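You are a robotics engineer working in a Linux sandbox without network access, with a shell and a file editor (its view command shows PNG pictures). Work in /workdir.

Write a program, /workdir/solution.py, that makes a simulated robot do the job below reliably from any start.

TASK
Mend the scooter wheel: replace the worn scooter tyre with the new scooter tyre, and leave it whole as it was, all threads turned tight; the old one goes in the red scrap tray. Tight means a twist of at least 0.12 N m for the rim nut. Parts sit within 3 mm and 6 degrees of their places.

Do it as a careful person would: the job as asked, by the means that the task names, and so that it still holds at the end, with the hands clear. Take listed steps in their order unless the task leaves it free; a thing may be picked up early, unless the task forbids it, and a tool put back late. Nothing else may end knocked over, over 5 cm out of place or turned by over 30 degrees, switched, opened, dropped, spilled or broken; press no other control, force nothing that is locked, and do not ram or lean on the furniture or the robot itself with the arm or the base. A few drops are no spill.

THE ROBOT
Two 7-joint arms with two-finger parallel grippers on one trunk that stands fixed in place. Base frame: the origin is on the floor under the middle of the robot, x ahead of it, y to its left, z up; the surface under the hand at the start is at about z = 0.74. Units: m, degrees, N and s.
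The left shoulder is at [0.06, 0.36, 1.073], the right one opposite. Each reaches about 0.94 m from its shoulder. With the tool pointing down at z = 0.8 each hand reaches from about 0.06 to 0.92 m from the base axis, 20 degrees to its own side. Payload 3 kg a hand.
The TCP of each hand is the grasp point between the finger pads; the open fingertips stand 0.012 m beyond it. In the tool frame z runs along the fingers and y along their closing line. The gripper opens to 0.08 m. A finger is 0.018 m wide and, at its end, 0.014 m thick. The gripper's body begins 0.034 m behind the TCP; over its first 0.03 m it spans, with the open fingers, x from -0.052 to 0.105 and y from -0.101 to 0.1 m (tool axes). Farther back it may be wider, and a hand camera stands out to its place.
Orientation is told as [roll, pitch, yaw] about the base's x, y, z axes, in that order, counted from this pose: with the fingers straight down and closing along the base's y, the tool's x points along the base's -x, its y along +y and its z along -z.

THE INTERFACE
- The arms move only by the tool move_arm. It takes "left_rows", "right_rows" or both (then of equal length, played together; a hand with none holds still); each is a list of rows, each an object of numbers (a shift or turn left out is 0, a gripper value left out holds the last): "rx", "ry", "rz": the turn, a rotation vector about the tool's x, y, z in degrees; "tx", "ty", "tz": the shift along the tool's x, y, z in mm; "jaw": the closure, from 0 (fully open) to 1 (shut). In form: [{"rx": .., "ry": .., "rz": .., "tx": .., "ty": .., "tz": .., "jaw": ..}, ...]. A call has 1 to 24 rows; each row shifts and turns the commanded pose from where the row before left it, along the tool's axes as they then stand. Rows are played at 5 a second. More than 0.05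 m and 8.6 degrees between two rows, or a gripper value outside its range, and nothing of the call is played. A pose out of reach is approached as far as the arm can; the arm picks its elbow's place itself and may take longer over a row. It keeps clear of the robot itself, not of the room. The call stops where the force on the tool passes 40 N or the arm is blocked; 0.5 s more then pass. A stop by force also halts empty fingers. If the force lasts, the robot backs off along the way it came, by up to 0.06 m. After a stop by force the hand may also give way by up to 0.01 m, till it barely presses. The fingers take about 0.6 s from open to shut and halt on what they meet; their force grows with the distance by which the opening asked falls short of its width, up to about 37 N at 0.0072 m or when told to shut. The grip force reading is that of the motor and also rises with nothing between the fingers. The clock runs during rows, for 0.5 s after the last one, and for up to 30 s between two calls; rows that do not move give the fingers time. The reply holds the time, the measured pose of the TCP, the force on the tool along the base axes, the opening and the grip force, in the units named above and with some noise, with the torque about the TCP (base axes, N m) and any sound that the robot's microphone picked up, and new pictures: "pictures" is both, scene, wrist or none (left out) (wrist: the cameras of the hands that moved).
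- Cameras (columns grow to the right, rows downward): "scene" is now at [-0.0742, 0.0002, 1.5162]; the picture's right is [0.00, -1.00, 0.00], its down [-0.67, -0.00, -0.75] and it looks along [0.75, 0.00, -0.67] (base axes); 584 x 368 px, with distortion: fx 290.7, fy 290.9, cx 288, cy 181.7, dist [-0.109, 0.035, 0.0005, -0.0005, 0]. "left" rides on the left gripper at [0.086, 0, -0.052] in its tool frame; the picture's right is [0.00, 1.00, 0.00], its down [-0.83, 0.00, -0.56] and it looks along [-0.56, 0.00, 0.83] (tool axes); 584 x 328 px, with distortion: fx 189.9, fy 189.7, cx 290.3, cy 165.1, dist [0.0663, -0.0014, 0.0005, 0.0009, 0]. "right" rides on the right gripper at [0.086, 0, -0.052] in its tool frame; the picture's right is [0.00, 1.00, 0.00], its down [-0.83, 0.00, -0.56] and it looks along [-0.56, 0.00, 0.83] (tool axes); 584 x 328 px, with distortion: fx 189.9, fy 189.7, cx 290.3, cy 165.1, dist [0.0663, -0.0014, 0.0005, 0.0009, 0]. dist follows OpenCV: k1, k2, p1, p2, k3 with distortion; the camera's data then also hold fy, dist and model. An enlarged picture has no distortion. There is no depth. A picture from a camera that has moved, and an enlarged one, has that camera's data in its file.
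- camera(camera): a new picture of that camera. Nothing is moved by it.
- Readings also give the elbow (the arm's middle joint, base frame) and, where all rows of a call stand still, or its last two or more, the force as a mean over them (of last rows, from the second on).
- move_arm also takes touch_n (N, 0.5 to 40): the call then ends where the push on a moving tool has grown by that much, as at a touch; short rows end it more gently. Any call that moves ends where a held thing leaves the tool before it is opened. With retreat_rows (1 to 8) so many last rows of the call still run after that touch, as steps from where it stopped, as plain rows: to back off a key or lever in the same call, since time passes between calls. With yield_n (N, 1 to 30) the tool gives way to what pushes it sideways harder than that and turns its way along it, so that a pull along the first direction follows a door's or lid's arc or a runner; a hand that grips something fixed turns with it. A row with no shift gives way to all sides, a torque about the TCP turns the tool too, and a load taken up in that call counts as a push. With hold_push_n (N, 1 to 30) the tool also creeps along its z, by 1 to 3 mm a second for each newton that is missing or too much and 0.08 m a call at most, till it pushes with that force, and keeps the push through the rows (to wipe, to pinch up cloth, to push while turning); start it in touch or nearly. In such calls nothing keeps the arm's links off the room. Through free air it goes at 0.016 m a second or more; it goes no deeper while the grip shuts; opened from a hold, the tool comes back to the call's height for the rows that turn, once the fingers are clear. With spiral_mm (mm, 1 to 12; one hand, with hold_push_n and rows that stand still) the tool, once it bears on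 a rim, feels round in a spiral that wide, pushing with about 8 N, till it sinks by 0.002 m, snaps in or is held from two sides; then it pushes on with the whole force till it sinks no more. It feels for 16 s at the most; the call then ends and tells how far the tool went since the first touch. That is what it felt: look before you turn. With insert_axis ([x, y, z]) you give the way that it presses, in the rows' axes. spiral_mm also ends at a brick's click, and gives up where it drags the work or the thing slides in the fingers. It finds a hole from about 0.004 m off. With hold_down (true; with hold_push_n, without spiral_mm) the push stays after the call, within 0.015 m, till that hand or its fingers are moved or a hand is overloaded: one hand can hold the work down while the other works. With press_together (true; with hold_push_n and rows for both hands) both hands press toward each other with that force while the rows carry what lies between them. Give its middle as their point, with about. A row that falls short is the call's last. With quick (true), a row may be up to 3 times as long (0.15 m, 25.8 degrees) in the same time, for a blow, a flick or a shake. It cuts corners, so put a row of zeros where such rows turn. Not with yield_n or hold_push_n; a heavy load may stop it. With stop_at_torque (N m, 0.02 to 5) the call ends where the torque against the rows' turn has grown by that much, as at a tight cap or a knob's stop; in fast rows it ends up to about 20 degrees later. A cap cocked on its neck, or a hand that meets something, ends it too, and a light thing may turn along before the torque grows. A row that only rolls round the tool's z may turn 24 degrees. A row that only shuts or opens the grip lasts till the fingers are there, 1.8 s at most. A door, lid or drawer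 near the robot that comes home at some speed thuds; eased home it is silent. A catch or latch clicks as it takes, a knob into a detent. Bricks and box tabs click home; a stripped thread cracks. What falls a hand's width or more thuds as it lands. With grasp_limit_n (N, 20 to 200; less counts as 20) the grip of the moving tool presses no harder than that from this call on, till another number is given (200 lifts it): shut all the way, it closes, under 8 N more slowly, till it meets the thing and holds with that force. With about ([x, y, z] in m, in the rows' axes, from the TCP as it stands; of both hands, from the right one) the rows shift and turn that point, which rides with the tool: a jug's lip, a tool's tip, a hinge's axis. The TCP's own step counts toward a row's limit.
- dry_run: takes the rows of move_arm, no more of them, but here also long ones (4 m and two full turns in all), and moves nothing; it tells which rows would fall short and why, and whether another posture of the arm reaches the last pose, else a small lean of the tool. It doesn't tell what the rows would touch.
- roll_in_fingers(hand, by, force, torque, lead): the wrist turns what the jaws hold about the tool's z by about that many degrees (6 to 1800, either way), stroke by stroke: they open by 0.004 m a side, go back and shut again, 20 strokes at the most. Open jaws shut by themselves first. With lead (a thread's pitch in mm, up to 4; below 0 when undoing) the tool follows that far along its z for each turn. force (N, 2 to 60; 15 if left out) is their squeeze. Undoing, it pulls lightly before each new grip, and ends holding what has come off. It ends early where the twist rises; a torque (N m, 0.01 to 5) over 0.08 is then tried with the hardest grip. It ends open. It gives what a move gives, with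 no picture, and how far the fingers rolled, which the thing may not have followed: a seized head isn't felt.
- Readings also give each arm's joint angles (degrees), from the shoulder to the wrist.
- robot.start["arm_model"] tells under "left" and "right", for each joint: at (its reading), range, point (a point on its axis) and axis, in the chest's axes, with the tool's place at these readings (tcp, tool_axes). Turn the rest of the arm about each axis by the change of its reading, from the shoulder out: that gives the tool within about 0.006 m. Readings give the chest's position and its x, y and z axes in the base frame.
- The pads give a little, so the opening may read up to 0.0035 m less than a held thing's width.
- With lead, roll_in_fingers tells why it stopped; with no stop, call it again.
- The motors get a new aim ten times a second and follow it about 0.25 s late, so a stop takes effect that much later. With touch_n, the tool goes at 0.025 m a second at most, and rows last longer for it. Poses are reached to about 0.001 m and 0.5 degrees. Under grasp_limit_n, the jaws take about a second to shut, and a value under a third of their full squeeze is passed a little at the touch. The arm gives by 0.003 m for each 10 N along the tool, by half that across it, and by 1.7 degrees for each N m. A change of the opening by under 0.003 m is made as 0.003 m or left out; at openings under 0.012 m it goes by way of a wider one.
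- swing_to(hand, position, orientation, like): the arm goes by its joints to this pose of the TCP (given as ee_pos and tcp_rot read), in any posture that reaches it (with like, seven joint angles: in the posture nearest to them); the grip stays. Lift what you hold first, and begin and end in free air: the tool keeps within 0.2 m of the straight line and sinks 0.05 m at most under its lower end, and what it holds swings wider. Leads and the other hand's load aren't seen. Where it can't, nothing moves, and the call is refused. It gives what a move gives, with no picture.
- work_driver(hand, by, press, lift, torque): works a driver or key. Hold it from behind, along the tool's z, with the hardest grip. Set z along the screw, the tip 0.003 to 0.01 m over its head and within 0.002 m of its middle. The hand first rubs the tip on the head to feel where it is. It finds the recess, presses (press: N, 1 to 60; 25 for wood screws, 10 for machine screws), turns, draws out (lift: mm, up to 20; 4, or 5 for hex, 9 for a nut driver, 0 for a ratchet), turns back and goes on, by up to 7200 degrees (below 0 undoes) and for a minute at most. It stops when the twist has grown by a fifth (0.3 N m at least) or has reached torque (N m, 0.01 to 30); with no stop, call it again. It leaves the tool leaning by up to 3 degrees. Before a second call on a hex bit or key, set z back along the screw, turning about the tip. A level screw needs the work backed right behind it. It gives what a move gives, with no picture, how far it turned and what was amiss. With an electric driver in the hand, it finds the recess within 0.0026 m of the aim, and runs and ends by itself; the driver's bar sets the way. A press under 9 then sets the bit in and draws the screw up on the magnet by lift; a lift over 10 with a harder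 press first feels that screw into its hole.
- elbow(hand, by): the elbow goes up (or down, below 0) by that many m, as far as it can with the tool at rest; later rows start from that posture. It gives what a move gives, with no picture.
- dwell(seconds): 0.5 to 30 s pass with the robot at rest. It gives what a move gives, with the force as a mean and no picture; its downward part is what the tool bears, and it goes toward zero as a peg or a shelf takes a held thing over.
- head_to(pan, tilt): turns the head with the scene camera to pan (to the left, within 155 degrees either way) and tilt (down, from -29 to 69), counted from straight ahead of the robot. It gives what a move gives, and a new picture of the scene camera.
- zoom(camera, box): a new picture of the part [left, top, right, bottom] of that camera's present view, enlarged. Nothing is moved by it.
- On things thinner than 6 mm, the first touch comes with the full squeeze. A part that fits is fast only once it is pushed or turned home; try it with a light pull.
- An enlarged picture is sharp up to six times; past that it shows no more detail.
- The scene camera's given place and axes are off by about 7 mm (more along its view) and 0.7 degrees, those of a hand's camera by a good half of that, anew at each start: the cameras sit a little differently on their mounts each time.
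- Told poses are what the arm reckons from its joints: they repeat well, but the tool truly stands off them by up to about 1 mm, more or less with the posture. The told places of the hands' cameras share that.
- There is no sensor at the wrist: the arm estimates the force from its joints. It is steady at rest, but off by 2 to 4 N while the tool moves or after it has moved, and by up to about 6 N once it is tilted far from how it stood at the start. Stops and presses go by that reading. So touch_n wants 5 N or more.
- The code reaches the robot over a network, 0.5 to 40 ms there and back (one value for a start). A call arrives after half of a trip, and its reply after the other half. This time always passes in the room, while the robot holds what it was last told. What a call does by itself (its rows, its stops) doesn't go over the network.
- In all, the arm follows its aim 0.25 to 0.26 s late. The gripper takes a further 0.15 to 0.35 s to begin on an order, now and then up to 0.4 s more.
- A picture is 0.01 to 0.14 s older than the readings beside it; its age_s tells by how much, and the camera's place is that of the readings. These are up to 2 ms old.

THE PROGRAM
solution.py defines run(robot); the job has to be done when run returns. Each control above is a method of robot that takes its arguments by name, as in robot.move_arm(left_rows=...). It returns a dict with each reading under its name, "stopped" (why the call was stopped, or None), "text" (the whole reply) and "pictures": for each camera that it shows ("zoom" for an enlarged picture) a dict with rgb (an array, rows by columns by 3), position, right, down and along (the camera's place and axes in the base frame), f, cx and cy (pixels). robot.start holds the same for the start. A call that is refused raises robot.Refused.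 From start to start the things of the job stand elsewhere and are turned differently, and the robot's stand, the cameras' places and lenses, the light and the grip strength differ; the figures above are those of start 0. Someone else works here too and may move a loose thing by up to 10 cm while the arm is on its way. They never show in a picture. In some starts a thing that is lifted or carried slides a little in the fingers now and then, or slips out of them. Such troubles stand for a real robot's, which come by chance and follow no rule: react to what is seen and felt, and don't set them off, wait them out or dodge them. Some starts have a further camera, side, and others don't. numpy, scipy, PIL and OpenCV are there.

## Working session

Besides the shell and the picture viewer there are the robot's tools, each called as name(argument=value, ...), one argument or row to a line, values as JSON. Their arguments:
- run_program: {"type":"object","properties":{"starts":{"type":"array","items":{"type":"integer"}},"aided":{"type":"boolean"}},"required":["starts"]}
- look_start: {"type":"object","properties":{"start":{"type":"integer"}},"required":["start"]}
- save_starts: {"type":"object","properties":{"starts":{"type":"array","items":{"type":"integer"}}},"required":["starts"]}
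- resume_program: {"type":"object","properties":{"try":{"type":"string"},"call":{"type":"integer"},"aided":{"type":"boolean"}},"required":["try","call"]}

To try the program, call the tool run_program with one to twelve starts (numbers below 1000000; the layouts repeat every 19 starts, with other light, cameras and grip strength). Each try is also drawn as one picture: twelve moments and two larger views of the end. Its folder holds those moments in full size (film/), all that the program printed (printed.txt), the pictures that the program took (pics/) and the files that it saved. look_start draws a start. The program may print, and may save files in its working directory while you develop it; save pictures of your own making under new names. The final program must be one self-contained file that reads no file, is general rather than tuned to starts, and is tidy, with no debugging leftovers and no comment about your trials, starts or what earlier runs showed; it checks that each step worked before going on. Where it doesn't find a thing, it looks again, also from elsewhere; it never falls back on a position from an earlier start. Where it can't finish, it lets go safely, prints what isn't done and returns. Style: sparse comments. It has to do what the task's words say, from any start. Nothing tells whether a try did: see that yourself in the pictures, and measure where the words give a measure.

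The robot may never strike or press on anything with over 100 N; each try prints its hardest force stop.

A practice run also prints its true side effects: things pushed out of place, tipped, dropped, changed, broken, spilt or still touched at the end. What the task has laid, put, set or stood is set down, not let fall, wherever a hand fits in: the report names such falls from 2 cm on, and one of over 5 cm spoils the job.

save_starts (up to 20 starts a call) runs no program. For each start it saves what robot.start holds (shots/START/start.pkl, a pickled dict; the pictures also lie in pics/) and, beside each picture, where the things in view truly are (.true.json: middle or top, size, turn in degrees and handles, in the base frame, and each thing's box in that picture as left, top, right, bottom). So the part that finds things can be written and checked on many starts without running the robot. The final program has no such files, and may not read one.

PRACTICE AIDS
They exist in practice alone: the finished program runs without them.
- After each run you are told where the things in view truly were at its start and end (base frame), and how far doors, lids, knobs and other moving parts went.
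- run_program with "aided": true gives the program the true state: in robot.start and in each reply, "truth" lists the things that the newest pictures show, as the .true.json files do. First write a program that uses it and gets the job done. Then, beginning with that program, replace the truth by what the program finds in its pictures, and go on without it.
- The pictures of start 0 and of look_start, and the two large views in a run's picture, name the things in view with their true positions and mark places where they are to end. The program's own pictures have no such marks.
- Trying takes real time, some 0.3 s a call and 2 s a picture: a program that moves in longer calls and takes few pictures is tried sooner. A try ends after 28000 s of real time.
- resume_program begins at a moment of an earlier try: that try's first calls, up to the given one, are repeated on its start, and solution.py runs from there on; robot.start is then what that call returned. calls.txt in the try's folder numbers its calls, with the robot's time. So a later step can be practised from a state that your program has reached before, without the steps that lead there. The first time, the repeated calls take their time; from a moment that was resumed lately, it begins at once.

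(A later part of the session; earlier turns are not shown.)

```bash
cd /workdir && sed -n 560,1080p solution.py
```

```text
    """Fits a camera's mount, and the wheel's place within its spread, to views of the trim."""
    scale, change, seat = np.r_[mount_spread, spread, spread, 0, 0, 0, 0], np.zeros(12), shift(Z * Trim.seat)
    poses = [sight_trim(view, wheel) for view in views]
    for slack in (0.001, 0.001, 0.0006):
        pairs = [view.snap(TRIM, pose, slack) for view, pose in zip(views, poses)]

        def misses(x):
            mount, pose = nudge((x * scale)[:6]), wheel @ nudge((x * scale)[6:]) @ seat
            return np.concatenate([v.misses(p, inv(v.told @ mount) @ pose) for v, p in zip(views, pairs)] + [2 * x])

        change = least_squares(misses, change, loss='soft_l1').x
        mount, moved = nudge((change * scale)[:6]), wheel @ nudge((change * scale)[6:])
        poses = [moved @ seat] * len(views)
        for view in views:
            view.pose = view.told @ mount
    return score(TRIM, views, poses[0])[0], mount, moved


# ---------------------------------------------------------------- parts and bench

LEANS = (0, -20, 20, -35, 35, -50, 50)
LYING = 95


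class Grip:
    """A way to hold a part: the tool's pose in the part's frame, good every step degrees round the part's axis."""

    def __init__(self, height, opening, widths, step=15, lean=0, aside=0.0, then=np.eye(4), risk=0.0):
        self.tool = shift([aside, 0, height]) @ DOWN @ spin(Y * lean) @ then
        self.opening, self.widths, self.step, self.lean, self.risk = opening, widths, step, lean, risk
        self.squeeze = 0.0 if opening > widths[0] else 0.08

    def holds(self, width):
        return self.widths[0] < width < self.widths[1]


class Thing:
    def __init__(self, shape, pose):
        self.shape, self.pose, self.lost = shape, pose, False

    @property
    def centre(self):
        return (self.pose @ self.shape.middle)[:3, 3]

    def seen_at(self, pose):
        """Takes, of the poses that look the same, the one that is turned least from the last."""
        alike = combine(pose, turns(self.shape.period or 5))
        self.pose, self.lost = alike[askew(alike, self.pose).argmin()], False

    def gap(self, points):
        return self.shape.gap(apply(inv(self.pose), points))

    def beside(self, points):
        """Level distance from the thing's outline."""
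        level = abs(apply(inv(upright(self.pose @ self.shape.middle)), points)[:, :2])
        if self.shape.square:
            return norm(lack(self.shape.radius, level), axis=1)
        return norm(level, axis=1) - self.shape.radius


class Part(Thing):
    """A part of the wheel: its seat is that high over the table, and it is guided for entry above the seat."""
    pull, settle, rests, under_grips, skew_grips = 15, 0.0, [(0,)], [], []

    def __init__(self, name, pose):
        super().__init__(self.shape, pose)
        self.name, self.home, self.spot, self.fallen = name, Seat(Thing(self.shape, pose), 0), None, False

    @property
    def stands(self):
        return not self.lost and tilt(self.pose) < 3 and abs(self.pose[2, 3] - TABLE) < 0.003


class Trim(Part):
    shape, seat, entry, pull = TRIM, 0.090, 0.016, 35
    grips = [Grip(0.0425, 0.052, (0.030, 0.036))]
    odd_grips = [Grip(0.0455 if lean else 0.0425, 0.052, (0.029, 0.036), lean=lean) for lean in LEANS]
    under_grips = [Grip(0.0115, 0.034, (0.017, 0.024), lean=180)]

    @staticmethod
    def coloured(red, green, blue):
        return abs(red - blue) < 0.07


class Rim(Part):
    shape, seat, entry = RIM, 0.068, 0.034
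    grips = [Grip(0.0305, 0.042, (0.027, 0.032), step=90)]
    odd_grips = [Grip(0.0335 if lean else 0.0305, 0.044, (0.026, 0.032), lean=lean) for lean in LEANS]
    under_grips = [Grip(-0.002, 0.048, (0.055, 0.068), lean=180)]

    @staticmethod
    def coloured(red, green, blue):
        return blue - red > 0.09


class Nut(Part):
    shape, seat, entry, pull = NUT, 0.092, 0.008, 11
    tight, pitch = 0.0843, 0.00125
    grips = [Grip(0.0245, 0.0225, (0.013, 0.017), step=60)]
    end_grips = [Grip(height, 0.025, (0.012, 0.021), 15, lean, aside)
                 for height, lean in ((0.0255, 0), (-0.0035, 180)) for aside in (-0.005, 0, 0.005)]
    side_grips = [Grip(0.011 + 0.006 * np.sign(90 - lean), 0.026, (0.012, 0.021), 15, lean, aside, then)
                  for lean in (15, 30, 40, 50, 60, 70, 80, 90, 105, 120, 135, 150, 165, 180)
                  for aside in (0, 0.0085) if not aside or 20 < lean < 160 for then in turns(180)]
    odd_grips = end_grips + side_grips
    skew_grips = [Grip(0.011, 0.006 + abs(turn[:2, 0]) @ (0.019, 0.022), (0.012, 0.03), 360, 90, 0,
                       turn @ spin(Y * lean) @ shift([slide / 1000, 0, -0.007]), risk=(slide / 9) ** 4)
                  for turn in turns(15) for lean in (-45, -25, 0, 25) for slide in (-11, -7, -3, 3, 7, 11)]
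    righting = [grip.tool for grip in side_grips if 50 <= grip.lean <= 65 + 5 * np.sign(grip.tool[2, 0])]
    rests = [(0, 12, 24), (LYING,), (70, 120), (180,)]

    @staticmethod
    def coloured(red, green, blue):
        return green - blue > 0.14


class Tyre(Part):
    shape, seat, entry, pull = TYRE, 0.030, 0.024, 25
    settle = 0.0055  # not pressed home: it settles by its own weight
    grips = [Grip(0.0515, 0.066, (0.070, 0.078), step=3, lean=lean) for lean in (20, 26, 32, 36)]
    odd_grips = [Grip(0.0515, 0.06, (0.069, 0.078), lean=lean) for lean in (-20, 0, 20, 32)]
    coloured = staticmethod(Trim.coloured)


class Seat:
    """Where a part belongs: that high over a thing's foot, and within slack of its axis."""

    def __init__(self, base, height, slack=0.003):
        self.base, self.height, self.slack = base, height, slack

    @property
    def pose(self):
        return raised(self.base.pose, self.height)

    def holds(self, part):
        off = inv(self.pose) @ part.pose
        return norm(off[:2, 3]) < self.slack and off[2, 3] < 0.0025 and tilt(off) < 4 and not part.fallen


class Bench:
    """The table and what stands on it."""

    def __init__(self, wheel, tray, view):
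        self.tray, self.parts, self.blocked, self.kept_clear = Thing(TRAY_BULK, tray), [], [], []
        self.scrap = Seat(self.tray, 0.004, slack=0.025)
        self.set_wheel(wheel)
        self.map_table(view)

    def set_wheel(self, wheel):
        self.wheel, self.hub = wheel, Thing(HUB, wheel)
        self.studs = [Thing(STUD, wheel @ shift(np.r_[place, 0] / 1000)) for place in STUDS]
        card = Thing(CARD, shift(wheel[:3, 3] + [0.52, 0.03, 0]))
        self.fixtures = [Thing(PLATE, wheel), self.hub, card, self.tray] + self.studs

    def map_table(self, view):
        """Finds the top's outline from its colour: cells on it, and how far each is in from the edge."""
        cells = patch(self.wheel[:3, 3], 0.8, 0.01, [TABLE])
        size = round(len(cells) ** 0.5)
        tint = view.sample(view.tint, cells)
        usual = np.median(tint[abs(norm(cells - self.wheel[:3, 3], axis=1) - 0.15) < 0.02], axis=0)
        bare = (norm(tint - usual, axis=1) < 0.05) & view.inside(view.project(cells))
        bare = cv2.morphologyEx(np.uint8(bare).reshape(size, size), cv2.MORPH_OPEN, np.ones((3, 3)))
        _, labels, facts, _ = cv2.connectedComponentsWithStats(bare)
        largest = np.uint8(labels == 1 + facts[1:, cv2.CC_STAT_AREA].argmax())
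        top = cv2.fillConvexPoly(np.zeros_like(bare), cv2.convexHull(cv2.findNonZero(largest)), 1)
        inset = 0.01 * cv2.distanceTransform(top, cv2.DIST_L2, 5).ravel() - 0.03
        self.cells, self.inset = cells[inset > 0], inset[inset > 0]

    def things(self, without=None):
        return [thing for thing in self.fixtures + self.parts if thing is not without and not thing.lost]

    def gap(self, points, without=None):
        """Distance from the table and the things on it; beyond 0.04 it may be overstated."""
        flat = points.reshape(-1, 3)
        gap = flat[:, 2] - TABLE
        for thing in self.things(without):
            bound = 0.04 + np.hypot(thing.shape.radius * (1.42 if thing.shape.square else 1), thing.shape.height / 2)
            x, y, _ = thing.centre
            near = np.flatnonzero((abs(flat[:, 0] - x) < bound) & (abs(flat[:, 1] - y) < bound))
            gap[near] = np.minimum(gap[near], thing.gap(flat[near]))
        return gap.reshape(points.shape[:-1])

    def tips(self, without):
        """The upper ends of the thin things, which could slip between the points that stand for a hand."""
        return np.array([thing.pose[:3, 3] + thing.shape.height * thing.pose[:3, 2]
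                         for thing in self.things(without) if thing.shape in (HUB, STUD, NUT)])

    def secure(self, places):
        """Whether a nut at each place would be well in from the edge of the rim or of the table."""
        inner = self.cells[self.inset > 0.04, None, :2]
        return np.where(places[:, 2] > TABLE + 0.06, norm((places - self.wheel[:3, 3])[:, :2], axis=1) < 0.048,
                        norm(inner - places[:, :2], axis=-1).min(0) < 0.01)

    def headroom(self):
        """How far a part whose place is not known may stand up from what is known."""
        return max((1.2 * part.shape.radius for part in self.parts if part.lost), default=0)

    def in_sight(self, points, eyes, without=None):
        sight = unit(eyes - points)
        return self.gap(points + np.geomspace(0.014, 0.2, 28)[:, None, None] * sight, without).min(0) > 0

    def room(self, part, places):
        """Level distance from the part, set at these places, to the wheel, the other things and their spots."""
        others = [other for other in self.parts if other is not part]
        others += [Thing(other.shape, other.spot) for other in others if other.spot is not None]
        others += [Thing(TYRE, self.wheel)] + self.fixtures + self.blocked + self.kept_clear
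        return np.min([other.beside(places) for other in others], axis=0) - part.shape.radius

    def spots(self, part, arm, worker, count):
        """Free places where the arm could leave a part for the worker, best first, and their drawbacks."""
        room, inset = self.room(part, self.cells), self.inset - part.shape.radius
        leaving, taking = (hand.spare(shift(self.cells + 0.03 * Z) @ DOWN) for hand in (arm, worker))
        distance = norm(self.cells - self.wheel[:3, 3], axis=1)
        cost = (distance + 3 * lack(distance, 0.22) + 4 * lack(self.inset, 0.12) + 6 * lack(room, 0.035)
                + 3 * lack(np.minimum(leaving, taking), 0.07))
        cost[(room < max(0.012, 0.035 - part.shape.radius)) | (inset < 0.004) | (taking < 0.012)] = np.inf
        chosen, costs = [], []
        while len(chosen) < count and np.isfinite(cost.min()):
            chosen.append(cost.argmin())
            costs.append(cost.min())
            cost[norm(self.cells - self.cells[chosen[-1]], axis=1) < 0.06] = np.inf
        return shift(self.cells[chosen]), np.array(costs)

    def borne(self, part, points):
        """Those of the points where the middle of a fallen part could be."""
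        gap = self.gap(points, part)
        return points[(gap > 0.003) & (gap < max(part.shape.height / 2 + 0.007, 0.6 * part.shape.radius))]

    def threaded(self, part):
        """Places for the middle of a part that has come down over a free stud or over the axle."""
        taken = [self.stud_of(other) for other in self.things(part)]
        pegs = [stud for stud in self.studs if stud not in taken] if part.shape is NUT else [self.hub]
        heights = part.seat + part.shape.height / 2 + np.arange(-0.009, 0.02, 0.003)
        return np.vstack([peg.pose[:3, 3] + np.outer(heights, Z) for peg in pegs])

    def admits(self, part, pose):
        """Whether the part could be at that pose: not sunk into anything, and not just one of its kind."""
        centre = Thing(part.shape, pose).centre
        twin = any(other.shape is part.shape and norm(other.centre - centre) < other.shape.height / 2
                   for other in self.things(part))
        return not twin and np.percentile(self.gap(apply(pose, part.shape.skin), part), 25) > -0.01

    def parked(self, part):
        return part.stands and self.room(part, part.centre[None])[0] > 0.008

    def stud_of(self, part):
        """The stud that a nut sits on, if any."""
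        if part.shape is NUT and tilt(part.pose) < 10 and part.pose[2, 3] < TABLE + Nut.seat + 0.003:
            return next((stud for stud in self.studs if apart(stud.pose, part.pose, 2) < 0.004), None)
        return None


# ---------------------------------------------------------------- moving and seeking

class Mover:
    """Brings one hand at a time to the bench, clear of what stands there."""

    def __init__(self, arms, bench):
        self.arms, self.bench = arms, bench

    def gaps(self, arm, tools, body, without=None):
        """For each tool pose, distances between the bench and the arm's end, with the body's points in the tool."""
        tips, wrists = self.bench.tips(without), arm.wrist(tools)[:, None]
        return np.hstack([self.bench.gap(np.hstack([apply(tools, body), wrists + WRIST_JOINT]), without),
                          hand_gap(apply(inv(tools), tips)) - 0.005, norm(tips - wrists, axis=-1) - 0.06])

    def costs(self, arm, tools, opening, part=None, hold=None):
        """How awkward each tool pose is to come to, infinite where it can't be done; part lies at hold in it."""
        aloft = raised(tools, lack(tools[:, 2, 3:], TABLE + 0.17))
        spare = arm.spare(np.array([tools, backed(tools, HOVER), aloft])).min(0)
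        twist, lean = abs(arm.twist(tools)), 180 - tilt(tools)
        cost = 15 * lack(spare, 0.03) + 0.3 * (twist / 150) ** 4 + (lean / 60) ** 2 + askew(tools, arm.pose) / 1500
        for tool in arm.shunned:
            cost += 4 * ((askew(tools, tool) < 25) & (apart(tools, tool) < 0.08))
        cost[(spare < 0.004) | (twist > 152 - lean / 4) | (lean > 63)] = np.inf
        live = np.flatnonzero(np.isfinite(cost))
        hand = hand_points(opening)
        for back, rise in ((0, 0), (0, 0.003), (0.01, 0), (0.025, 0), (HOVER, 0), (HOVER, 0.035)):
            gap = self.gaps(arm, raised(backed(tools[live], back), rise), hand, part)
            cost[live] += 2 * bool(back or rise) * lack(gap.min(1) / 0.003, 1) ** 2
            if hold is not None and not rise:
                own = gap[:, :len(hand)]
                np.minimum(own, part.shape.gap(apply(backed(inv(hold), back), hand)), out=own)
            cost[live] += np.where(gap.min(1) < -0.001, np.inf, 0.02 * (lack(gap / 0.007, 1) ** 2).sum(1))
            live = live[np.isfinite(cost[live])]
            if not len(live):
                break
        return cost

    def visit(self, arm, goal, opening=None):
        for other in self.arms:
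            if other is not arm and not other.part:
                self.rest(other)
        self.travel(arm, goal, opening)

    def travel(self, arm, goal, opening=None):
        """Goes up, across at the lowest clear height, and down: by feel where something may have been put."""
        start, body = arm.pose, hand_points(arm.width)
        if opening:
            body = np.vstack([body, hand_points(opening)])
        if arm.part:
            body = np.vstack([body, apply(arm.hold, arm.part.shape.skin)])
        safe = TABLE + CLUTTER + goal[2, 3] - apply(goal, body)[:, 2].min()
        for level in np.arange(max(TABLE + 0.09, safe) if apart(start, goal, 2) > 0.04 else TABLE + 0.04, 1.1, 0.01):
            first, second = (raised(pose, lack(pose[2, 3], level)) for pose in (start, goal))
            across = raised(arm.way(first, second, 0.012), -self.bench.headroom())
            if self.gaps(arm, across, body, arm.part).min() > 0.012:
                break
        brink = raised(goal, lack(goal[2, 3], min(level, safe)))
        legs = [arm.way(a, b, step) for a, b, step in
                ((start, first, 0.015), (first, second, 0.025 if arm.part else 0.04), (second, brink, 0.015))
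                if a is first or apart(a, b) > 0]
        rows = [row for leg in legs for row in rows_along(leg)]
        if opening:
            rows[0]['jaw'] = closure(opening)
        if tilt(goal) > 140 or arm.reaches(np.concatenate(legs + [goal[None]])):
            arm.play(rows)
            if apart(brink, goal) > 0 and arm.at(brink) and not arm.feel(goal):
                arm.move(second, 0.015)
                arm.move(first, 0.025)
                raise self.hindrance(arm, goal)
        if not arm.at(goal):
            arm.shunned.append(goal)
            if goal is not arm.rest:
                self.rest(arm)
            raise Mishap(f'the {arm.name} hand cannot get to {goal[:3, 3].round(3)} that way')

    def hindrance(self, arm, goal):
        arm.shunned.append(goal)
        self.bench.blocked.append(Thing(RIM, upright(goal)))
        return Mishap('something is in the way')

    def rest(self, arm):
        if apart(arm.pose, arm.rest) > 0.02:
            self.travel(arm, arm.rest)
            if abs(arm.reading('joint angles') - arm.posture).max() > 30:
                with contextlib.suppress(Mishap):
                    arm.link.call('swing_to', hand=arm.name, position=arm.rest[:3, 3].tolist(),
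                                  orientation=[0, 0, 0], like=arm.posture.tolist())

    def vantages(self, arm, target, distance):
        """Tool poses whose camera sees the target, the directions of sight, and their costs."""
        angle, far, yaw = grid([0, 15, 30, 45, 60], [1, 1.3, 1.7], np.arange(0, 360, 20)).T
        ray = far[:, None] * distance * np.c_[np.sin(np.radians(angle)), 0 * angle, -np.cos(np.radians(angle))]
        tools = shift(target) @ spin(yaw[:, None] * Z) @ DOWN @ shift(ray - arm.camera.fixing[:3, 3])
        eyes = (tools @ arm.camera.fixing)[:, :3, 3]
        hidden = sum(~self.bench.in_sight(target + aside, eyes) for aside in corners(0.014, 0, 6))
        cost = self.costs(arm, tools, 0.08) + far + abs(angle - 30) / 40 + 1.2 * hidden
        cramped = self.gaps(arm, raised(tools, -self.bench.headroom()), hand_points(0.08)).min(1) < 0.02
        cost[cramped | (tools[:, 2, 3] < target[2] + 0.35 * distance)] = np.inf
        return tools, unit(eyes - target), cost

    def views(self, target, radius, distance, count=1):
        """Views of a ball from that many sides, by the hand that sees it best."""
        options = {arm: self.vantages(arm, target, distance) for arm in self.arms}
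        arm = min(self.arms, key=lambda arm: np.sort(options[arm][2])[:30].clip(0, 9).mean()
                  + 0.4 * (apart(arm.pose, arm.rest) < 0.02))
        tools, sights, cost = options[arm]
        views = []
        while len(views) < count and np.isfinite(cost.min()):
            best = cost.argmin()
            self.visit(arm, tools[best], 0.08)
            views.append(arm.camera.look(target, radius))
            difference = norm(sights - sights[best], axis=1)
            cost += np.where(difference < 0.15, np.inf, 4 * lack(difference, 0.7))
        return views


class Seeker:
    """Looks for a part that fell or was moved."""

    def __init__(self, mover, bench):
        self.mover, self.bench = mover, bench

    def guesses(self, shape, places):
        """Poses for the middle of a part at the places, turned every way that keeps it out of the table."""
        flat = combine(turns(15, shape.period or 1), spin(np.outer([0, 180], Y)))
        leans = spin(np.outer(range(30, 180, 30) if shape is NUT else range(18, 180, 18), Y))
        turned = np.concatenate([flat, combine(turns(24), leans, turns(30, 60 if shape is NUT else 1))])
        if shape is TYRE:
            turned = turned[tilt(turned) < 80]
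        lowest = places[:, 2:] + apply(turned @ inv(shape.middle), shape.skin)[..., 2].min(1)
        return combine(shift(places), turned)[lowest.ravel() >= min(TABLE - 0.008, lowest.max())]

    def tinted(self, part, view, points):
        """Whether the view has the part's colour round each point."""
        blur = max(1.0, 0.35 * part.shape.radius * view.focal[0] / norm(points.mean(0) - view.pose[:3, 3]))
        share = np.float32(part.coloured(*cv2.split(view.tint)) & (view.covered == 0))
        share = view.sample(cv2.GaussianBlur(share, (0, 0), blur), points)
        return view.inside(view.project(points)) & (share > (0.06 if part.shape is NUT else 0.3))

    def places(self, part, views, points):
        """Those of the points, and of its places on the wheel, where the views may be showing the part."""
        points = self.bench.borne(part, points[np.any([self.tinted(part, view, points) for view in views], axis=0)])
        points = np.vstack([self.bench.threaded(part), np.random.default_rng(0).permutation(points)[:20000]])
        votes = sum(self.tinted(part, view, points)
                    & (part.shape is not NUT or self.bench.in_sight(points, view.pose[:3, 3])) for view in views)
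        return points[votes >= max(votes.max(), 1)][:2500]

    def hunt(self, part, views, centre, radius):
        """The best (score, pose) for the part near the centre, however it lies."""
        shape, to_foot = part.shape, inv(part.shape.middle)
        for view, twin in itertools.product(views, self.bench.things(part)):
            if twin.shape is shape is NUT:
                view.cover(twin.centre + 1.15 * (apply(twin.pose, NUT.skin) - twin.centre))
        step = 0.003 if shape is NUT else 0.009
        places = views and self.places(part, views, patch(centre, radius, step, TABLE + np.arange(0.008, 0.14, step)))
        if not len(places):
            return 0.0, None
        spread = np.array((500 * step,) * 3 + (8, 8, 20 if shape.period else 0))
        standing = combine(shift(places * (X + Y) + TABLE * Z), turns(30, shape.period or 1))
        fits = [search(shape, views, self.guesses(shape, places), spread, to_foot),
                search(shape, views, standing, spread * (1, 1, 0, 0, 0, 1))]
        for side in [np.eye(4)] if shape is TYRE else [np.eye(4), shape.flip]:
            fits.append(search(shape, views, fits[0][1] @ side @ shape.middle, 1.5 * spread, to_foot))
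        return max((fit for fit in fits if self.bench.admits(part, fit[1])), key=itemgetter(0), default=(0.0, None))

    def examine(self, part, pose):
        """Views a likely find from two sides, and once more where that leaves doubt."""
        size = part.shape.radius
        for _ in range(2):
            centre = Thing(part.shape, pose).centre
            found, pose = self.hunt(part, self.mover.views(centre, size + 0.03, 0.125 + 1.2 * size, 2), centre, 0.045)
            if not 0.45 < found < 0.66:
                break
        if found < 0.55:
            return False
        if tilt(pose) < 5 or self.bench.stud_of(Thing(part.shape, pose)):
            pose = upright(pose)
            if abs(pose[2, 3] - TABLE) < 0.0025:
                pose[2, 3] = TABLE
        part.seen_at(pose)
        print(f'{part.name}: found at {part.centre.round(3)}, tilted by {tilt(pose):.0f} degrees')
        return True

    def sweep(self, part, distance):
        """Searches outward from where the part was last, till all the table has been seen."""
        size, last, bench = part.shape.radius, part.centre, self.bench
        cells = bench.cells[bench.cells[:, 0] < bench.wheel[0, 3] + 0.17][::3]
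        unseen = bench.borne(part, np.vstack([cells + Z * height for height in np.arange(0.012, 0.14, 0.012)]))
        for _ in range(30):
            if not len(unseen):
                break
            target = unseen[norm((unseen - last) * (1, 1, 0.2), axis=1).argmin()]
            unseen = unseen[norm(unseen - target, axis=1) > 0.03]
            for view in self.mover.views(target, 0.11 + size, distance + 1.3 * size):
                found, pose = self.hunt(part, [view], target, 0.18)
                if found > 0.4 and self.examine(part, pose):
                    return True
                border = size * view.focal[0] / norm(target - view.pose[:3, 3])
                shown = view.inside(view.project(unseen), border) & (view.sample(view.covered, unseen) == 0)
                near = abs(unseen - target).max(1) < 0.17
                unseen = unseen[~(shown & near & bench.in_sight(unseen, view.pose[:3, 3]))]
        return False

    def find(self, part):
        part.lost = True
        if not any(self.sweep(part, distance) for distance in (0.2, 0.16)):
            raise Failed(f'the {part.name} is nowhere to be seen')


# ---------------------------------------------------------------- handling

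AWKWARD, HOPELESS = 11, 14
STROKE = 240
LEAD = Nut.pitch * STROKE / 360
LOW, HIGH = TABLE + 0.1108, TABLE + 0.1165  # the tool at a tight nut, fingertips clear of the boss, and at a loose one
ON_STUD = (0.7, 0.7, 1.5, 0, 0)
ATTITUDES = np.concatenate([turns(15), combine(turns(30), spin(np.outer([20, 35, 50], Y)), turns(45))]) @ DOWN
FINGERTIP = Grip(0, 0.08, (0, 0), then=shift([0, 0.0465, -0.012]))
FEELERS = nudge(np.array([[x, y, 0, 0, 0, turn] for x, y, turn in [
    (0, 0, 0), (1.3, 0, 0), (0, 1.3, 0), (-1.3, 0, 0), (0, -1.3, 0), (0, 0, 3), (0, 0, -3),
    (2, 2, 0), (-2, 2, 0), (-2, -2, 0), (2, -2, 0)]]))


def roll(degrees, **shifts):
    return [{'rz': 24.0 if degrees > 0 else -24.0, **shifts}] * (abs(degrees) // 24)


class Handler:
    """Picks parts up and puts them where they belong; the worker is the hand that does the fine work."""

    def __init__(self, arms, worker, head, bench):
        self.arms, self.worker, self.head, self.bench = arms, worker, head, bench
        self.mover = Mover(arms, bench)
        self.seeker = Seeker(self.mover, bench)

    def holder(self):
        return next((arm for arm in self.arms if arm.part), None)

    def bring(self, part, seat=None):
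        """Brings a part to its seat, or with none to a free spot, whatever happens on the way."""
        part.lost = part.lost or part.fallen
        for _ in range(14):
            try:
                if not self.holder():
                    if self.bench.blocked:
                        self.look_round()
                    if part.lost:
                        self.seeker.find(part)
                    if seat.holds(part) if seat else self.bench.parked(part):
                        if seat and part.shape is NUT:
                            self.tighten(part, seat.base)
                        return
                    self.pick(part, seat)
                self.place(self.holder(), seat)
            except Mishap as mishap:
                print(f'{part.name}: {mishap}')
                part.lost = not self.holder()
                self.back_off()
        raise Failed(f'the {part.name} could not be brought to its place')

    def attempt(self, part, seat=None):
        """Like bring, but a part that is in no one's way may wait till it is needed."""
        try:
            self.bring(part, seat)
        except Failed as failure:
            covers_wheel = part.shape is not NUT and not part.lost and part.centre[2] > TABLE + 0.06
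            if covers_wheel or self.holder() or any(arm.knocks >= KNOCKS for arm in self.arms):
                raise
            part.fallen = True
```

```bash
cd /workdir && sed -n 1080,1611p solution.py
```

```text
            part.fallen = True
            print(f'{failure}; going on for now')

    def make_room(self, part):
        """Parks the small parts that stand close to this one farther off."""
        zone = Thing(RIM if part.shape is NUT else TYRE, shift(part.centre))
        close = [other for other in self.bench.parts if other is not part and other.shape is not TYRE
                 and other.stands and zone.beside(other.centre[None])[0] < other.shape.radius]
        if close and not self.bench.kept_clear:
            self.bench.kept_clear = [zone]
            for other in close:
                self.attempt(other)
            self.bench.kept_clear = []
            self.seeker.find(part)

    def pushes(self, nut):
        """Clear shifts that would bring a nut more into the open, best first."""
        def cramped(place):
            tools = shift(place + 0.006 * Z) @ ATTITUDES
            return sum(np.isinf(self.mover.costs(arm, tools, 0.026, nut)).sum() + 100 * norm(place - arm.shoulder)
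                       for arm in self.arms)

        skin, now = apply(raised(nut.pose, 0.003), NUT.skin) - nut.centre, cramped(nut.centre)
        ends = nut.centre + np.vstack([corners(length, 0, 16) for length in (0.012, 0.035)])
        ends = [(cramped(end), end) for end in ends[self.bench.secure(ends)]
                if self.bench.gap(skin + np.linspace(nut.centre, end, 5)[1:, None], nut).min() > -0.002]
        return [end - nut.centre for value, end in sorted(ends, key=itemgetter(0)) if value < now]

    def push_out(self, nut):
        """Pushes a nut with one fingertip; False where there is no room for that."""
        behind = shift(grid([-0.02, -0.025], [-0.005, 0, 0.005], [-0.002, 0.004]))
        for push, arm in itertools.product(self.pushes(nut), self.arms):
            stroke = shift(np.linspace(0, push + 0.005 * unit(push), 5))
            tools = combine(shift(nut.centre), spin(Z * heading(push)), behind, ATTITUDES @ DOWN, FINGERTIP.tool)
            tools = tools[np.isfinite(self.mover.costs(arm, tools, 0.08))]
            cost = sum(self.mover.costs(arm, along @ tools, 0.08, nut) for along in stroke) if len(tools) else []
            if np.isfinite(cost).any():
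                start = tools[cost.argmin()]
                self.mover.visit(arm, backed(start, HOVER), 0.08)
                arm.grip = FINGERTIP
                self.reach_in(arm, start)
                arm.move(stroke[-1] @ start, 0.003, touch_n=8)
                return True
        return False

    def back_off(self):
        for arm in self.arms:
            if arm.grip and not arm.part:
                with contextlib.suppress(Mishap):
                    self.let_go(arm)

    def let_go(self, arm):
        arm.part = None
        arm.jaws(arm.grip.opening)
        arm.withdraw()
        arm.grip = None

    # planning

    def destinations(self, arm, part, grip, seat):
        """Sets of poses to leave the part in, with their costs: its seat, upright on the table, lying, on its head."""
        if seat and grip in part.grips and (arm is self.worker or part.shape is TYRE):
            poses = combine(seat.pose, turns(grip.step))
            yield poses, 0.6 * (askew(poses, seat.pose) > 1) * (part.shape in (RIM, TRIM))
        spots, drawbacks = self.bench.spots(part, arm, self.worker, 6 if grip in part.grips else 10)
        for leans in part.rests if len(spots) else ():
            attitudes = spin(np.outer(leans, -Y))
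            attitudes[:, 2, 3] = -apply(attitudes, part.shape.skin)[..., 2].min(1)
            poses = combine(spots, turns(15), attitudes)
            cost = 3 + 2 * np.repeat(drawbacks, len(poses) // len(spots)) + tilt(poses) / 25
            if LYING in leans:
                righting = self.mover.costs(self.worker, combine(poses, Nut.righting), 0.026, part)
                cost += np.minimum(righting.reshape(len(poses), -1).min(1), 8)
            yield poses, cost

    def outlet(self, arm, part, grip, hold, seat):
        for poses, drawback in self.destinations(arm, part, grip, seat):
            cost = self.mover.costs(arm, poses @ inv(hold), grip.opening, part, hold) + drawback
            if np.isfinite(cost.min()):
                return cost.min(), poses[cost.argmin()]
        return np.inf, None

    def receiver(self, giver, part):
        """The cost, hand and grip for taking a part over from the giver and standing it on the table."""
        taker = next(arm for arm in self.arms if arm is not giver)
        return min(((self.outlet(taker, part, grip, inv(grip.tool), None)[0], taker, grip)
                    for grip in part.odd_grips if abs(grip.lean) < 40), key=itemgetter(0))

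    def picks(self, part, grips, rolls):
        level = spin(Z * (heading(part.pose[2, :2]) if tilt(part.pose) >= 10 else 0))
        for arm, grip in itertools.product(self.arms, grips):
            tools = combine(level, turns(grip.step), grip.tool, spin(np.outer(rolls, X)))
            cost = self.mover.costs(arm, part.pose @ tools, grip.opening, part, inv(grip.tool))
            if np.isfinite(cost.min()):
                yield cost.min() + grip.risk + 0.5 * (arm is not self.worker), arm, grip, tools[cost.argmin()]

    def choose(self, part, seat, at_a_pinch):
        """The cost, the hand, the grip and the tool's pose in the part's frame that suit picking and placing."""
        odd, options = part.odd_grips + part.under_grips, [(np.inf,)]
        tiers = [(part.grips if tilt(part.pose) < 10 else [], [0]), (odd, [0])]
        if at_a_pinch:
            tiers += [(part.skew_grips, [-10, 0, 10]), (odd, [-12, 12])]
        for grips, rolls in tiers:
            for cost, arm, grip, tool in sorted(self.picks(part, grips, rolls), key=itemgetter(0))[:20]:
                if grip in part.under_grips:
                    cost += 3 + self.receiver(arm, part)[0]
                else:
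                    cost += self.outlet(arm, part, grip, inv(grip.tool), seat)[0]
                options.append((cost, arm, grip, tool))
            best = min(options, key=itemgetter(0))
            if best[0] < AWKWARD:
                break
        return best

    # looking

    def confirm(self, arm, part, spread):
        """Corrects the pose of a part from close by; gives how far off it was."""
        shape, frame = part.shape, shift(part.centre)
        view = arm.camera.look(part.centre, shape.radius + 0.016)
        span = shape.period // 2 if tilt(part.pose) < 10 else 0
        frames = frame @ spin(np.outer(range(-span, span + 1, 15), Z))
        turn = 6 if shape.period or tilt(part.pose) > 10 else 0
        found, pose = search(shape, [view], frames, (*spread, turn), inv(frame) @ part.pose)
        if found < 0.42:
            if not self.bench.in_sight(part.centre, view.pose[None, :3, 3], part):
                return 0.0
            raise Mishap('it is not seen where it should be')
        off = apart(pose, part.pose)
        part.seen_at(pose)
        stud = self.bench.stud_of(part)
        if stud:
            sight = part.centre - view.pose[:3, 3]
            onto_stud = sight * ((stud.pose - pose)[:2, 3] @ sight[:2]) / norm(sight[:2]) ** 2
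            part.pose = shift(onto_stud) @ upright(part.pose)
        return off

    def check_hold(self, arm):
        """Sees how the part sits in the fingers; gives how far that has changed."""
        part = arm.part
        view = arm.camera.look(part.centre, min(part.shape.radius + 0.014, 0.075))
        fits, usual = [], arm.grip in part.grips
        rolls = [np.eye(4)] if usual else turns(15, part.shape.period or 1)
        for turn, swing in itertools.product(rolls, (0, 8)):
            found, pose = search(part.shape, [view], arm.pose, (2, 0.4, 2, 0, swing, 0), arm.hold @ turn)
            fits.append((found - 0.1 * bool(swing), pose @ inv(turn)))
        found, pose = max(fits, key=itemgetter(0))
        if found < (0.4 if usual else 0.52):
            return 0.0
        change = norm(apply(pose, part.shape.skin) - apply(part.pose, part.shape.skin), axis=1).max()
        arm.hold, part.pose = inv(arm.pose) @ pose, pose
        return change

    def follow(self, thing):
        """True where the head's camera shows that the thing has been moved; its pose is then put right."""
        shape = TRAY if thing is self.bench.tray else thing.shape
        view = self.head.look(thing.centre, shape.radius + 0.1)
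        frames = combine(shift(patch(thing.centre, 0.11, 0.009, thing.pose[2, 3:])), turns(6, shape.period or 1))
        found, pose = search(shape, [view], frames, (5, 5, 0, 0, 0, 3 if shape.period else 0))
        moved = found > 0.4 and 0.01 < apart(pose, thing.pose) < 0.12
        if moved:
            thing.seen_at(pose)
        return moved

    def glance(self):
        self.follow(self.bench.tray)
        for part in self.bench.parts:
            if part.shape is not NUT and not part.lost and tilt(part.pose) < 4 and part.pose[2, 3] < TABLE + 0.007:
                self.follow(part)

    def look_round(self):
        for arm in self.arms:
            self.mover.rest(arm)
        self.glance()
        self.bench.blocked = []

    # picking

    def reach_in(self, arm, goal):
        if not all(arm.feel(backed(goal, back)) for back in (0.026, 0.015, 0)):
            raise self.mover.hindrance(arm, goal)

    def grasp(self, arm, part, tool):
        if not arm.grip.holds(arm.jaws(arm.grip.squeeze)):
            raise Mishap(f'the jaws stopped at {arm.width:.4f} m, which is not its width')
        if norm(arm.reading('force')) > 14:
            arm.shunned.append(arm.pose)
            raise Mishap('the jaws bear on something fixed')
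        arm.part, arm.hold = part, inv(tool)

    def take(self, part, arm, grip, tool, spread=(3, 3, 0, 0, 0)):
        for _ in range(3):
            self.mover.visit(arm, backed(part.pose @ tool, HOVER), grip.opening)
            off = self.confirm(arm, part, spread)
            tools = combine(turns(grip.step), tool)
            tool = tools[askew(part.pose @ tools, arm.pose).argmin()]
            if off < 0.003:
                break
        arm.grip = grip
        self.reach_in(arm, part.pose @ tool)
        self.grasp(arm, part, tool if grip in part.grips else grip.tool)

    def pick(self, part, seat):
        stud = self.bench.stud_of(part)
        if stud:
            self.undo(part, stud)
        else:
            cost, *choice = self.choose(part, seat, at_a_pinch=False)
            if cost > AWKWARD:
                self.make_room(part)
                cost, *choice = self.choose(part, seat, at_a_pinch=True)
            if cost > HOPELESS and part.shape is NUT and self.push_out(part):
                raise Mishap('the jaws could not get round it, so it was pushed aside')
            if not choice:
                raise Failed(f'the {part.name} lies where no hand can take it')
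            self.take(part, *choice)
        arm = self.holder()
        rise = part.entry + 0.004 if apart(part.pose, self.bench.wheel, 2) < 0.05 else 0.01
        if arm.move(raised(arm.pose, rise) if arm.grip in part.grips else backed(arm.pose, 0.03), 0.003,
                    touch_n=part.pull):
            arm.part = None
            raise Mishap('it does not come free')
        if arm.grip in part.under_grips:
            self.hand_over(arm, part)

    def hand_over(self, giver, part):
        """Turns a part over by passing it to the other hand."""
        _, taker, grip = self.receiver(giver, part)
        giving, taking = (shift([0.66, 0, 1.03]) @ DOWN @ spin(X * 90 * arm.side) for arm in (giver, taker))
        self.mover.visit(giver, giving)
        tools = combine(turns(5), grip.tool)
        tool = tools[askew(part.pose @ tools, taking).argmin()]
        self.mover.visit(taker, backed(part.pose @ tool, 0.12))
        self.take(part, taker, grip, tool, (2, 2, 2, 0, 0))
        self.let_go(giver)
        giver.move(backed(giver.pose, 0.08))

    # placing

    def place(self, arm, seat):
        part = arm.part
        if not seat or arm.grip not in part.grips:
            self.glance()
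        for _ in range(3):
            goal = self.outlet(arm, part, arm.grip, arm.hold, seat)[1]
            if goal is None:
                self.lay_down(arm)
                raise Mishap('it cannot be stood up the way it is held')
            seated = bool(seat) and apart(goal, seat.pose) < 0.001
            self.mover.visit(arm, raised(goal @ inv(arm.hold), 0.014 + seated * part.entry))
            moved = seated and seat.base is self.bench.tray and self.follow(seat.base)
            if self.check_hold(arm) < 0.004 and not moved:
                break
        if seated:
            self.insert(arm, goal)
        else:
            self.set_down(arm, goal)
        self.let_go(arm)
        part.pose, part.spot, part.fallen = goal, None, False
        if tilt(goal) > 10:
            part.lost = True
        else:
            self.confirm(arm, part, (1.5, 1.5, 1.5, 1, 1) if seated else (3, 3, 0, 0, 0))

    def set_down(self, arm, goal):
        tool = goal @ inv(arm.hold)
        arm.move(raised(tool, 0.006), 0.004)
        for force, leeway in ((6, 0.003), (8, 0.006)):
            arm.lower(raised(tool, -0.003), 0.0015, force)
            if arm.above(tool) < leeway:
                return
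        self.bench.blocked.append(Thing(NUT, upright(goal)))
        raise Mishap('something lies on its spot')

    def lay_down(self, arm):
        """Lowers the part by feel, however it is held."""
        spot = next(iter(self.bench.spots(arm.part, arm, self.worker, 1)[0]), arm.pose)
        over = shift([*spot[:2, 3], TABLE + 0.2])
        self.mover.visit(arm, over @ spin(Z * arm.mid_yaw(over)) @ DOWN)
        arm.lower(raised(arm.pose, -0.2), 0.003, 7)
        self.let_go(arm)

    def insert(self, arm, goal):
        """Lowers the part onto its seat, feeling round where it catches."""
        finish = self.clip_on if arm.part.shape is TRIM else self.push_home
        height = arm.part.entry + 0.004
        for feeler in FEELERS:
            tool = raised(goal, arm.part.settle) @ feeler @ inv(arm.hold)
            arm.move(raised(tool, height), 0.004)
            arm.lower(raised(tool, -0.003), 0.002, 7)
            if finish(arm, tool):
                return
            height = arm.above(tool) + 0.003
        raise Mishap('it does not go onto its seat')

    def push_home(self, arm, tool):
        if 0.001 < arm.above(tool) < 0.005:
            arm.lower(raised(tool, -0.0056), 0.0012, 12)
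        return arm.above(tool) < 0.0022

    def clip_on(self, arm, tool):
        """Presses harder, a millimetre at a time, till the clip is heard to take; then eases off."""
        height, pressed = arm.above(tool), 0
        while height < 0.009 and 'snap' not in arm.link.sound and arm.reading('force')[2] < 32 and pressed < 28:
            arm.play([{'tz': 1.0}])
            pressed += 1
        arm.move(backed(arm.pose, pressed / 1000 + arm.above(tool) - height), 0.004)
        return 'snap' in arm.link.sound

    # nuts

    def engage(self, nut, stud, twist):
        """Brings the open jaws round a nut's flats, with the wrist near that twist; gives the tool's height."""
        arm, grip = self.worker, Nut.grips[0]

        def tool():
            tools = combine(upright(nut.pose), turns(grip.step), DOWN)
            tools[:, :3, 3] = *stud.pose[:2, 3], np.interp(nut.pose[2, 3] - TABLE, (Nut.tight, Nut.seat), (LOW, HIGH))
            return tools[abs(arm.twist(tools) - twist).argmin()]

        self.mover.visit(arm, backed(tool(), HOVER), grip.opening)
        self.confirm(arm, nut, ON_STUD)
        arm.grip = grip
        self.reach_in(arm, tool())
        return tool()[2, 3]

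    def undo(self, nut, stud):
        arm, strokes = self.worker, int(np.clip((TABLE + Nut.seat - nut.pose[2, 3]) / LEAD + 2, 2, 10))
        height = self.engage(nut, stud, -STROKE / 2)
        for stroke in range(strokes):
            rise = {'tz': -1000 * float(np.clip(HIGH - height - stroke * LEAD, 0, LEAD))}
            arm.play([{'jaw': 1}, *roll(-STROKE), {}, {'jaw': closure(arm.grip.opening)}, rise, *roll(STROKE)],
                     grasp_limit_n=25)
        self.grasp(arm, nut, arm.grip.tool)
        arm.play(roll(-STROKE // 2, tz=-0.8))

    def tighten(self, nut, stud):
        arm = self.worker
        height = self.engage(nut, stud, STROKE / 2)
        for stroke in range(min(int((nut.pose[2, 3] - TABLE - Nut.tight) / LEAD - 0.5), 8)):
            sink = {'tz': 1000 * float(np.clip(height - LOW - stroke * LEAD, 0, LEAD))}
            arm.play([{'jaw': 1}, sink, *roll(STROKE), {}, {'jaw': closure(arm.grip.opening)}, *roll(-STROKE)],
                     grasp_limit_n=25)
        stalled = any(self.turn_to_stop(arm) for _ in range(9))
        nut.pose = raised(stud.pose, Nut.tight)
        self.let_go(arm)
        self.confirm(arm, nut, ON_STUD)
        if not stalled or nut.pose[2, 3] > TABLE + Nut.tight + 0.002:
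            raise Mishap('it is not tight on the rim')

    def turn_to_stop(self, arm):
        """One slow stroke; True once the nut's corners pry the jaws apart, which takes over 0.2 N m."""
        least = arm.jaws(0, 30)
        if least < arm.grip.widths[0]:
            raise Mishap('it is not between the jaws')
        for _ in range(STROKE // 12):
            arm.play([{'rz': 12.0}])
            least = min(least, arm.width)
            if arm.width > least + 0.0005:
                return True
        sag = float(lack(arm.pose[2, 3], LOW - 0.0005))
        arm.play([{'jaw': closure(arm.grip.opening)}, {'tz': -1000 * sag}, *roll(-STROKE)])
        return False


# ---------------------------------------------------------------- the job

class Job:
    def __init__(self, robot):
        self.link = Link(robot)
        self.arms = [Arm(self.link, name) for name in ('left', 'right')]
        self.head = Camera(self.link, 'scene')
        self.bench = self.handler = None
        self.trim = self.rim = self.worn = self.new = None
        self.nuts = []

    def steps(self):
        return [('find the wheel, the new tyre and the tray', self.survey),
                ('take off the wheel trim', lambda: self.handler.attempt(self.trim)),
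                ('take off the rim nuts', self.take_off_nuts),
                ('take off the outer rim half', lambda: self.handler.attempt(self.rim)),
                ('put the worn tyre in the scrap tray', self.scrap_tyre),
                ('fit the new tyre', lambda: self.handler.bring(self.new, self.worn.home)),
                ('fit the outer rim half', lambda: self.handler.bring(self.rim, self.rim.home)),
                ('fit and tighten the rim nuts', self.fit_nuts),
                ('press on the wheel trim', lambda: self.handler.bring(self.trim, self.trim.home)),
                ('see that the worn tyre still lies in the tray', self.last_look)]

    def turn_head(self, pan):
        self.link.call('head_to', pan=pan, tilt=42)
        self.head.whole()

    def overviews(self):
        """Views of the table: from the head as it stands, turned, and then from each hand."""
        middle = np.array([0.75, 0, TABLE])
        yield self.head.look(middle, 0.42)
        for pan in (25, -25, 0):
            self.turn_head(pan)
            yield self.head.look(middle + Y * pan / 70, 0.3)
        for arm, aside in itertools.product(self.arms, (0.4, 0.1)):
            arm.move(shift([0.6, aside * arm.side, 1.08]) @ DOWN)
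            view = arm.camera.look(middle + Y * aside * arm.side, 0.28)
            arm.move(arm.rest)
            yield view

    def spot(self, name, shape, places):
        """The upright pose, near one of the places, at which the shape is seen."""
        frames = combine(shift(places), turns(6, shape.period or 1))
        for view in self.overviews():
            found, pose = search(shape, [view], frames, (5, 5, 0, 0, 0, 3 if shape.period else 0))
            if found > 0.56:
                return pose
        raise Failed(f'the {name} is nowhere to be seen')

    def calibrate_hand(self, arm, wheel, yaws, spread):
        """Views the trim with the wrist turned several ways, to learn how the camera sits and where the wheel is."""
        for first in (0, -45, -90):
            views = []
            for yaw, height, back in [(first, 0.25, 0.04)] + [(yaw, 0.165, 0) for yaw in yaws]:
                outward = (wheel[:3, 3] - arm.shoulder) * (X + Y)
                place = wheel[:3, 3] + Z * height - unit(outward) * (back + lack(0.77, norm(outward)))
                arm.move(shift(place) @ spin(Z * (heading(outward) + yaw * arm.side)) @ DOWN)
                views.append(arm.camera.look(wheel[:3, 3] + 0.11 * Z, 0.07 + back))
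                if back and spread:
                    wheel = shift([*sight_trim(views[0], wheel)[:2, 3], TABLE])
            found, mount, wheel = calibrate(views, wheel, spread, (4, 4, 5, 0.4, 0.4, 0.4))
            if found > 0.5:
                arm.camera.mount = mount
                return wheel
        raise Failed(f'the {arm.name} camera does not show the wheel clearly')

    def calibrate_head(self, wheel):
        for pan in (0, 15, -15):
            if pan:
                self.turn_head(pan)
            view = self.head.look(wheel[:3, 3] + 0.1 * Z, 0.13)
            found, mount, _ = calibrate([view], wheel, 0, (7, 7, 10, 0.7, 0.7, 0.7))
            if found > 0.5:
                self.head.mount = mount
                return
        raise Failed('the head camera does not show the wheel clearly')

    def survey(self):
        for arm in self.arms:
            arm.move(arm.rest)
            arm.posture = arm.reading('joint angles')
        places = grid(np.arange(0.5, 1.0, 0.008), np.arange(-0.7, 0.7, 0.008), [TABLE])
        wheel = raised(self.spot('wheel', TRIM, places + Z * Trim.seat), -Trim.seat)
        worker, helper = sorted(self.arms, key=lambda arm: norm(wheel[:3, 3] - arm.shoulder))
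        wheel = self.calibrate_hand(worker, wheel, (50, -60, -170), 10)
        worker.move(worker.rest)
        self.calibrate_hand(helper, wheel, (0,), 0)
        helper.move(helper.rest)
        self.calibrate_head(wheel)
        places = places[norm(places - wheel[:3, 3], axis=1) > 0.19]
        self.bench = Bench(wheel, self.spot('scrap tray', TRAY, places), self.head.whole())
        self.new = Tyre('new tyre', self.spot('new tyre', TYRE, places))
        self.worn = Tyre('worn tyre', raised(wheel, Tyre.seat))
        self.rim = Rim('outer rim half', raised(wheel, Rim.seat))
        self.trim = Trim('wheel trim', raised(wheel, Trim.seat))
        self.bench.parts += [self.new, self.worn, self.rim, self.trim]
        for part in (self.rim, self.trim):
            part.spot = next(iter(self.bench.spots(part, worker, worker, 1)[0]), None)
        self.handler = Handler(self.arms, worker, self.head, self.bench)

    def find_nuts(self):
        wheel, seat = self.bench.wheel, shift(Z * Nut.tight)
        for distance in (0.16, 0.2, 0.25):
            views = self.handler.mover.views(wheel[:3, 3] + 0.1 * Z, 0.06, distance, 2)
            frames = wheel @ spin(np.outer(range(-45, 45, 2), Z))
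            found, pose = search(NUT_SET, views, frames, (0.7, 0.7, 0.7, 0, 0, 2), seat) if views else (0, None)
            if found > 0.4:
                self.bench.set_wheel(shift(wheel[:3, 3]) @ spin(Z * heading(pose[:3, 0])))
                self.rim.pose = self.rim.home.base.pose = raised(self.bench.wheel, Rim.seat)
                return [Nut(f'rim nut {k}', stud.pose @ seat) for k, stud in enumerate(self.bench.studs, 1)]
        raise Failed('the rim nuts are not seen')

    def take_off_nuts(self):
        self.nuts = self.find_nuts()
        self.bench.parts += self.nuts
        for nut in self.nuts:
            self.handler.attempt(nut)

    def gather(self):
        for part in (self.rim, *self.nuts, self.trim):
            self.handler.attempt(part)

    def scrap_tyre(self):
        self.gather()
        self.handler.bring(self.worn, self.bench.scrap)
        self.gather()

    def fit_nuts(self):
        """Crosswise, and then once more round to see that none has eased."""
        for bring in (self.handler.attempt, self.handler.bring):
            for nut, stud in zip(self.nuts, self.bench.studs):
                bring(nut, Seat(stud, Nut.seat))

    def last_look(self):
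        self.handler.look_round()
        self.handler.bring(self.worn, self.bench.scrap)

    def stand_clear(self):
        if not self.handler:
            for arm in self.arms:
                arm.move(arm.rest)
            return
        arm = self.handler.holder()
        if arm:
            with contextlib.suppress(Failed, Mishap):
                self.handler.place(arm, None)
        if arm and arm.part:
            self.handler.lay_down(arm)
        self.handler.back_off()
        for arm in self.arms:
            self.handler.mover.rest(arm)


def run(robot):
    job = Job(robot)
    steps = job.steps()
    try:
        while steps:
            name, step = steps[0]
            step()
            print(f'done: {name}')
            steps.pop(0)
    except (Failed, Mishap) as trouble:
        print(f'stopped: {trouble}')
        print('not done: ' + '; '.join(name for name, _ in steps))
    with contextlib.suppress(Failed, Mishap):
        job.stand_clear()
```

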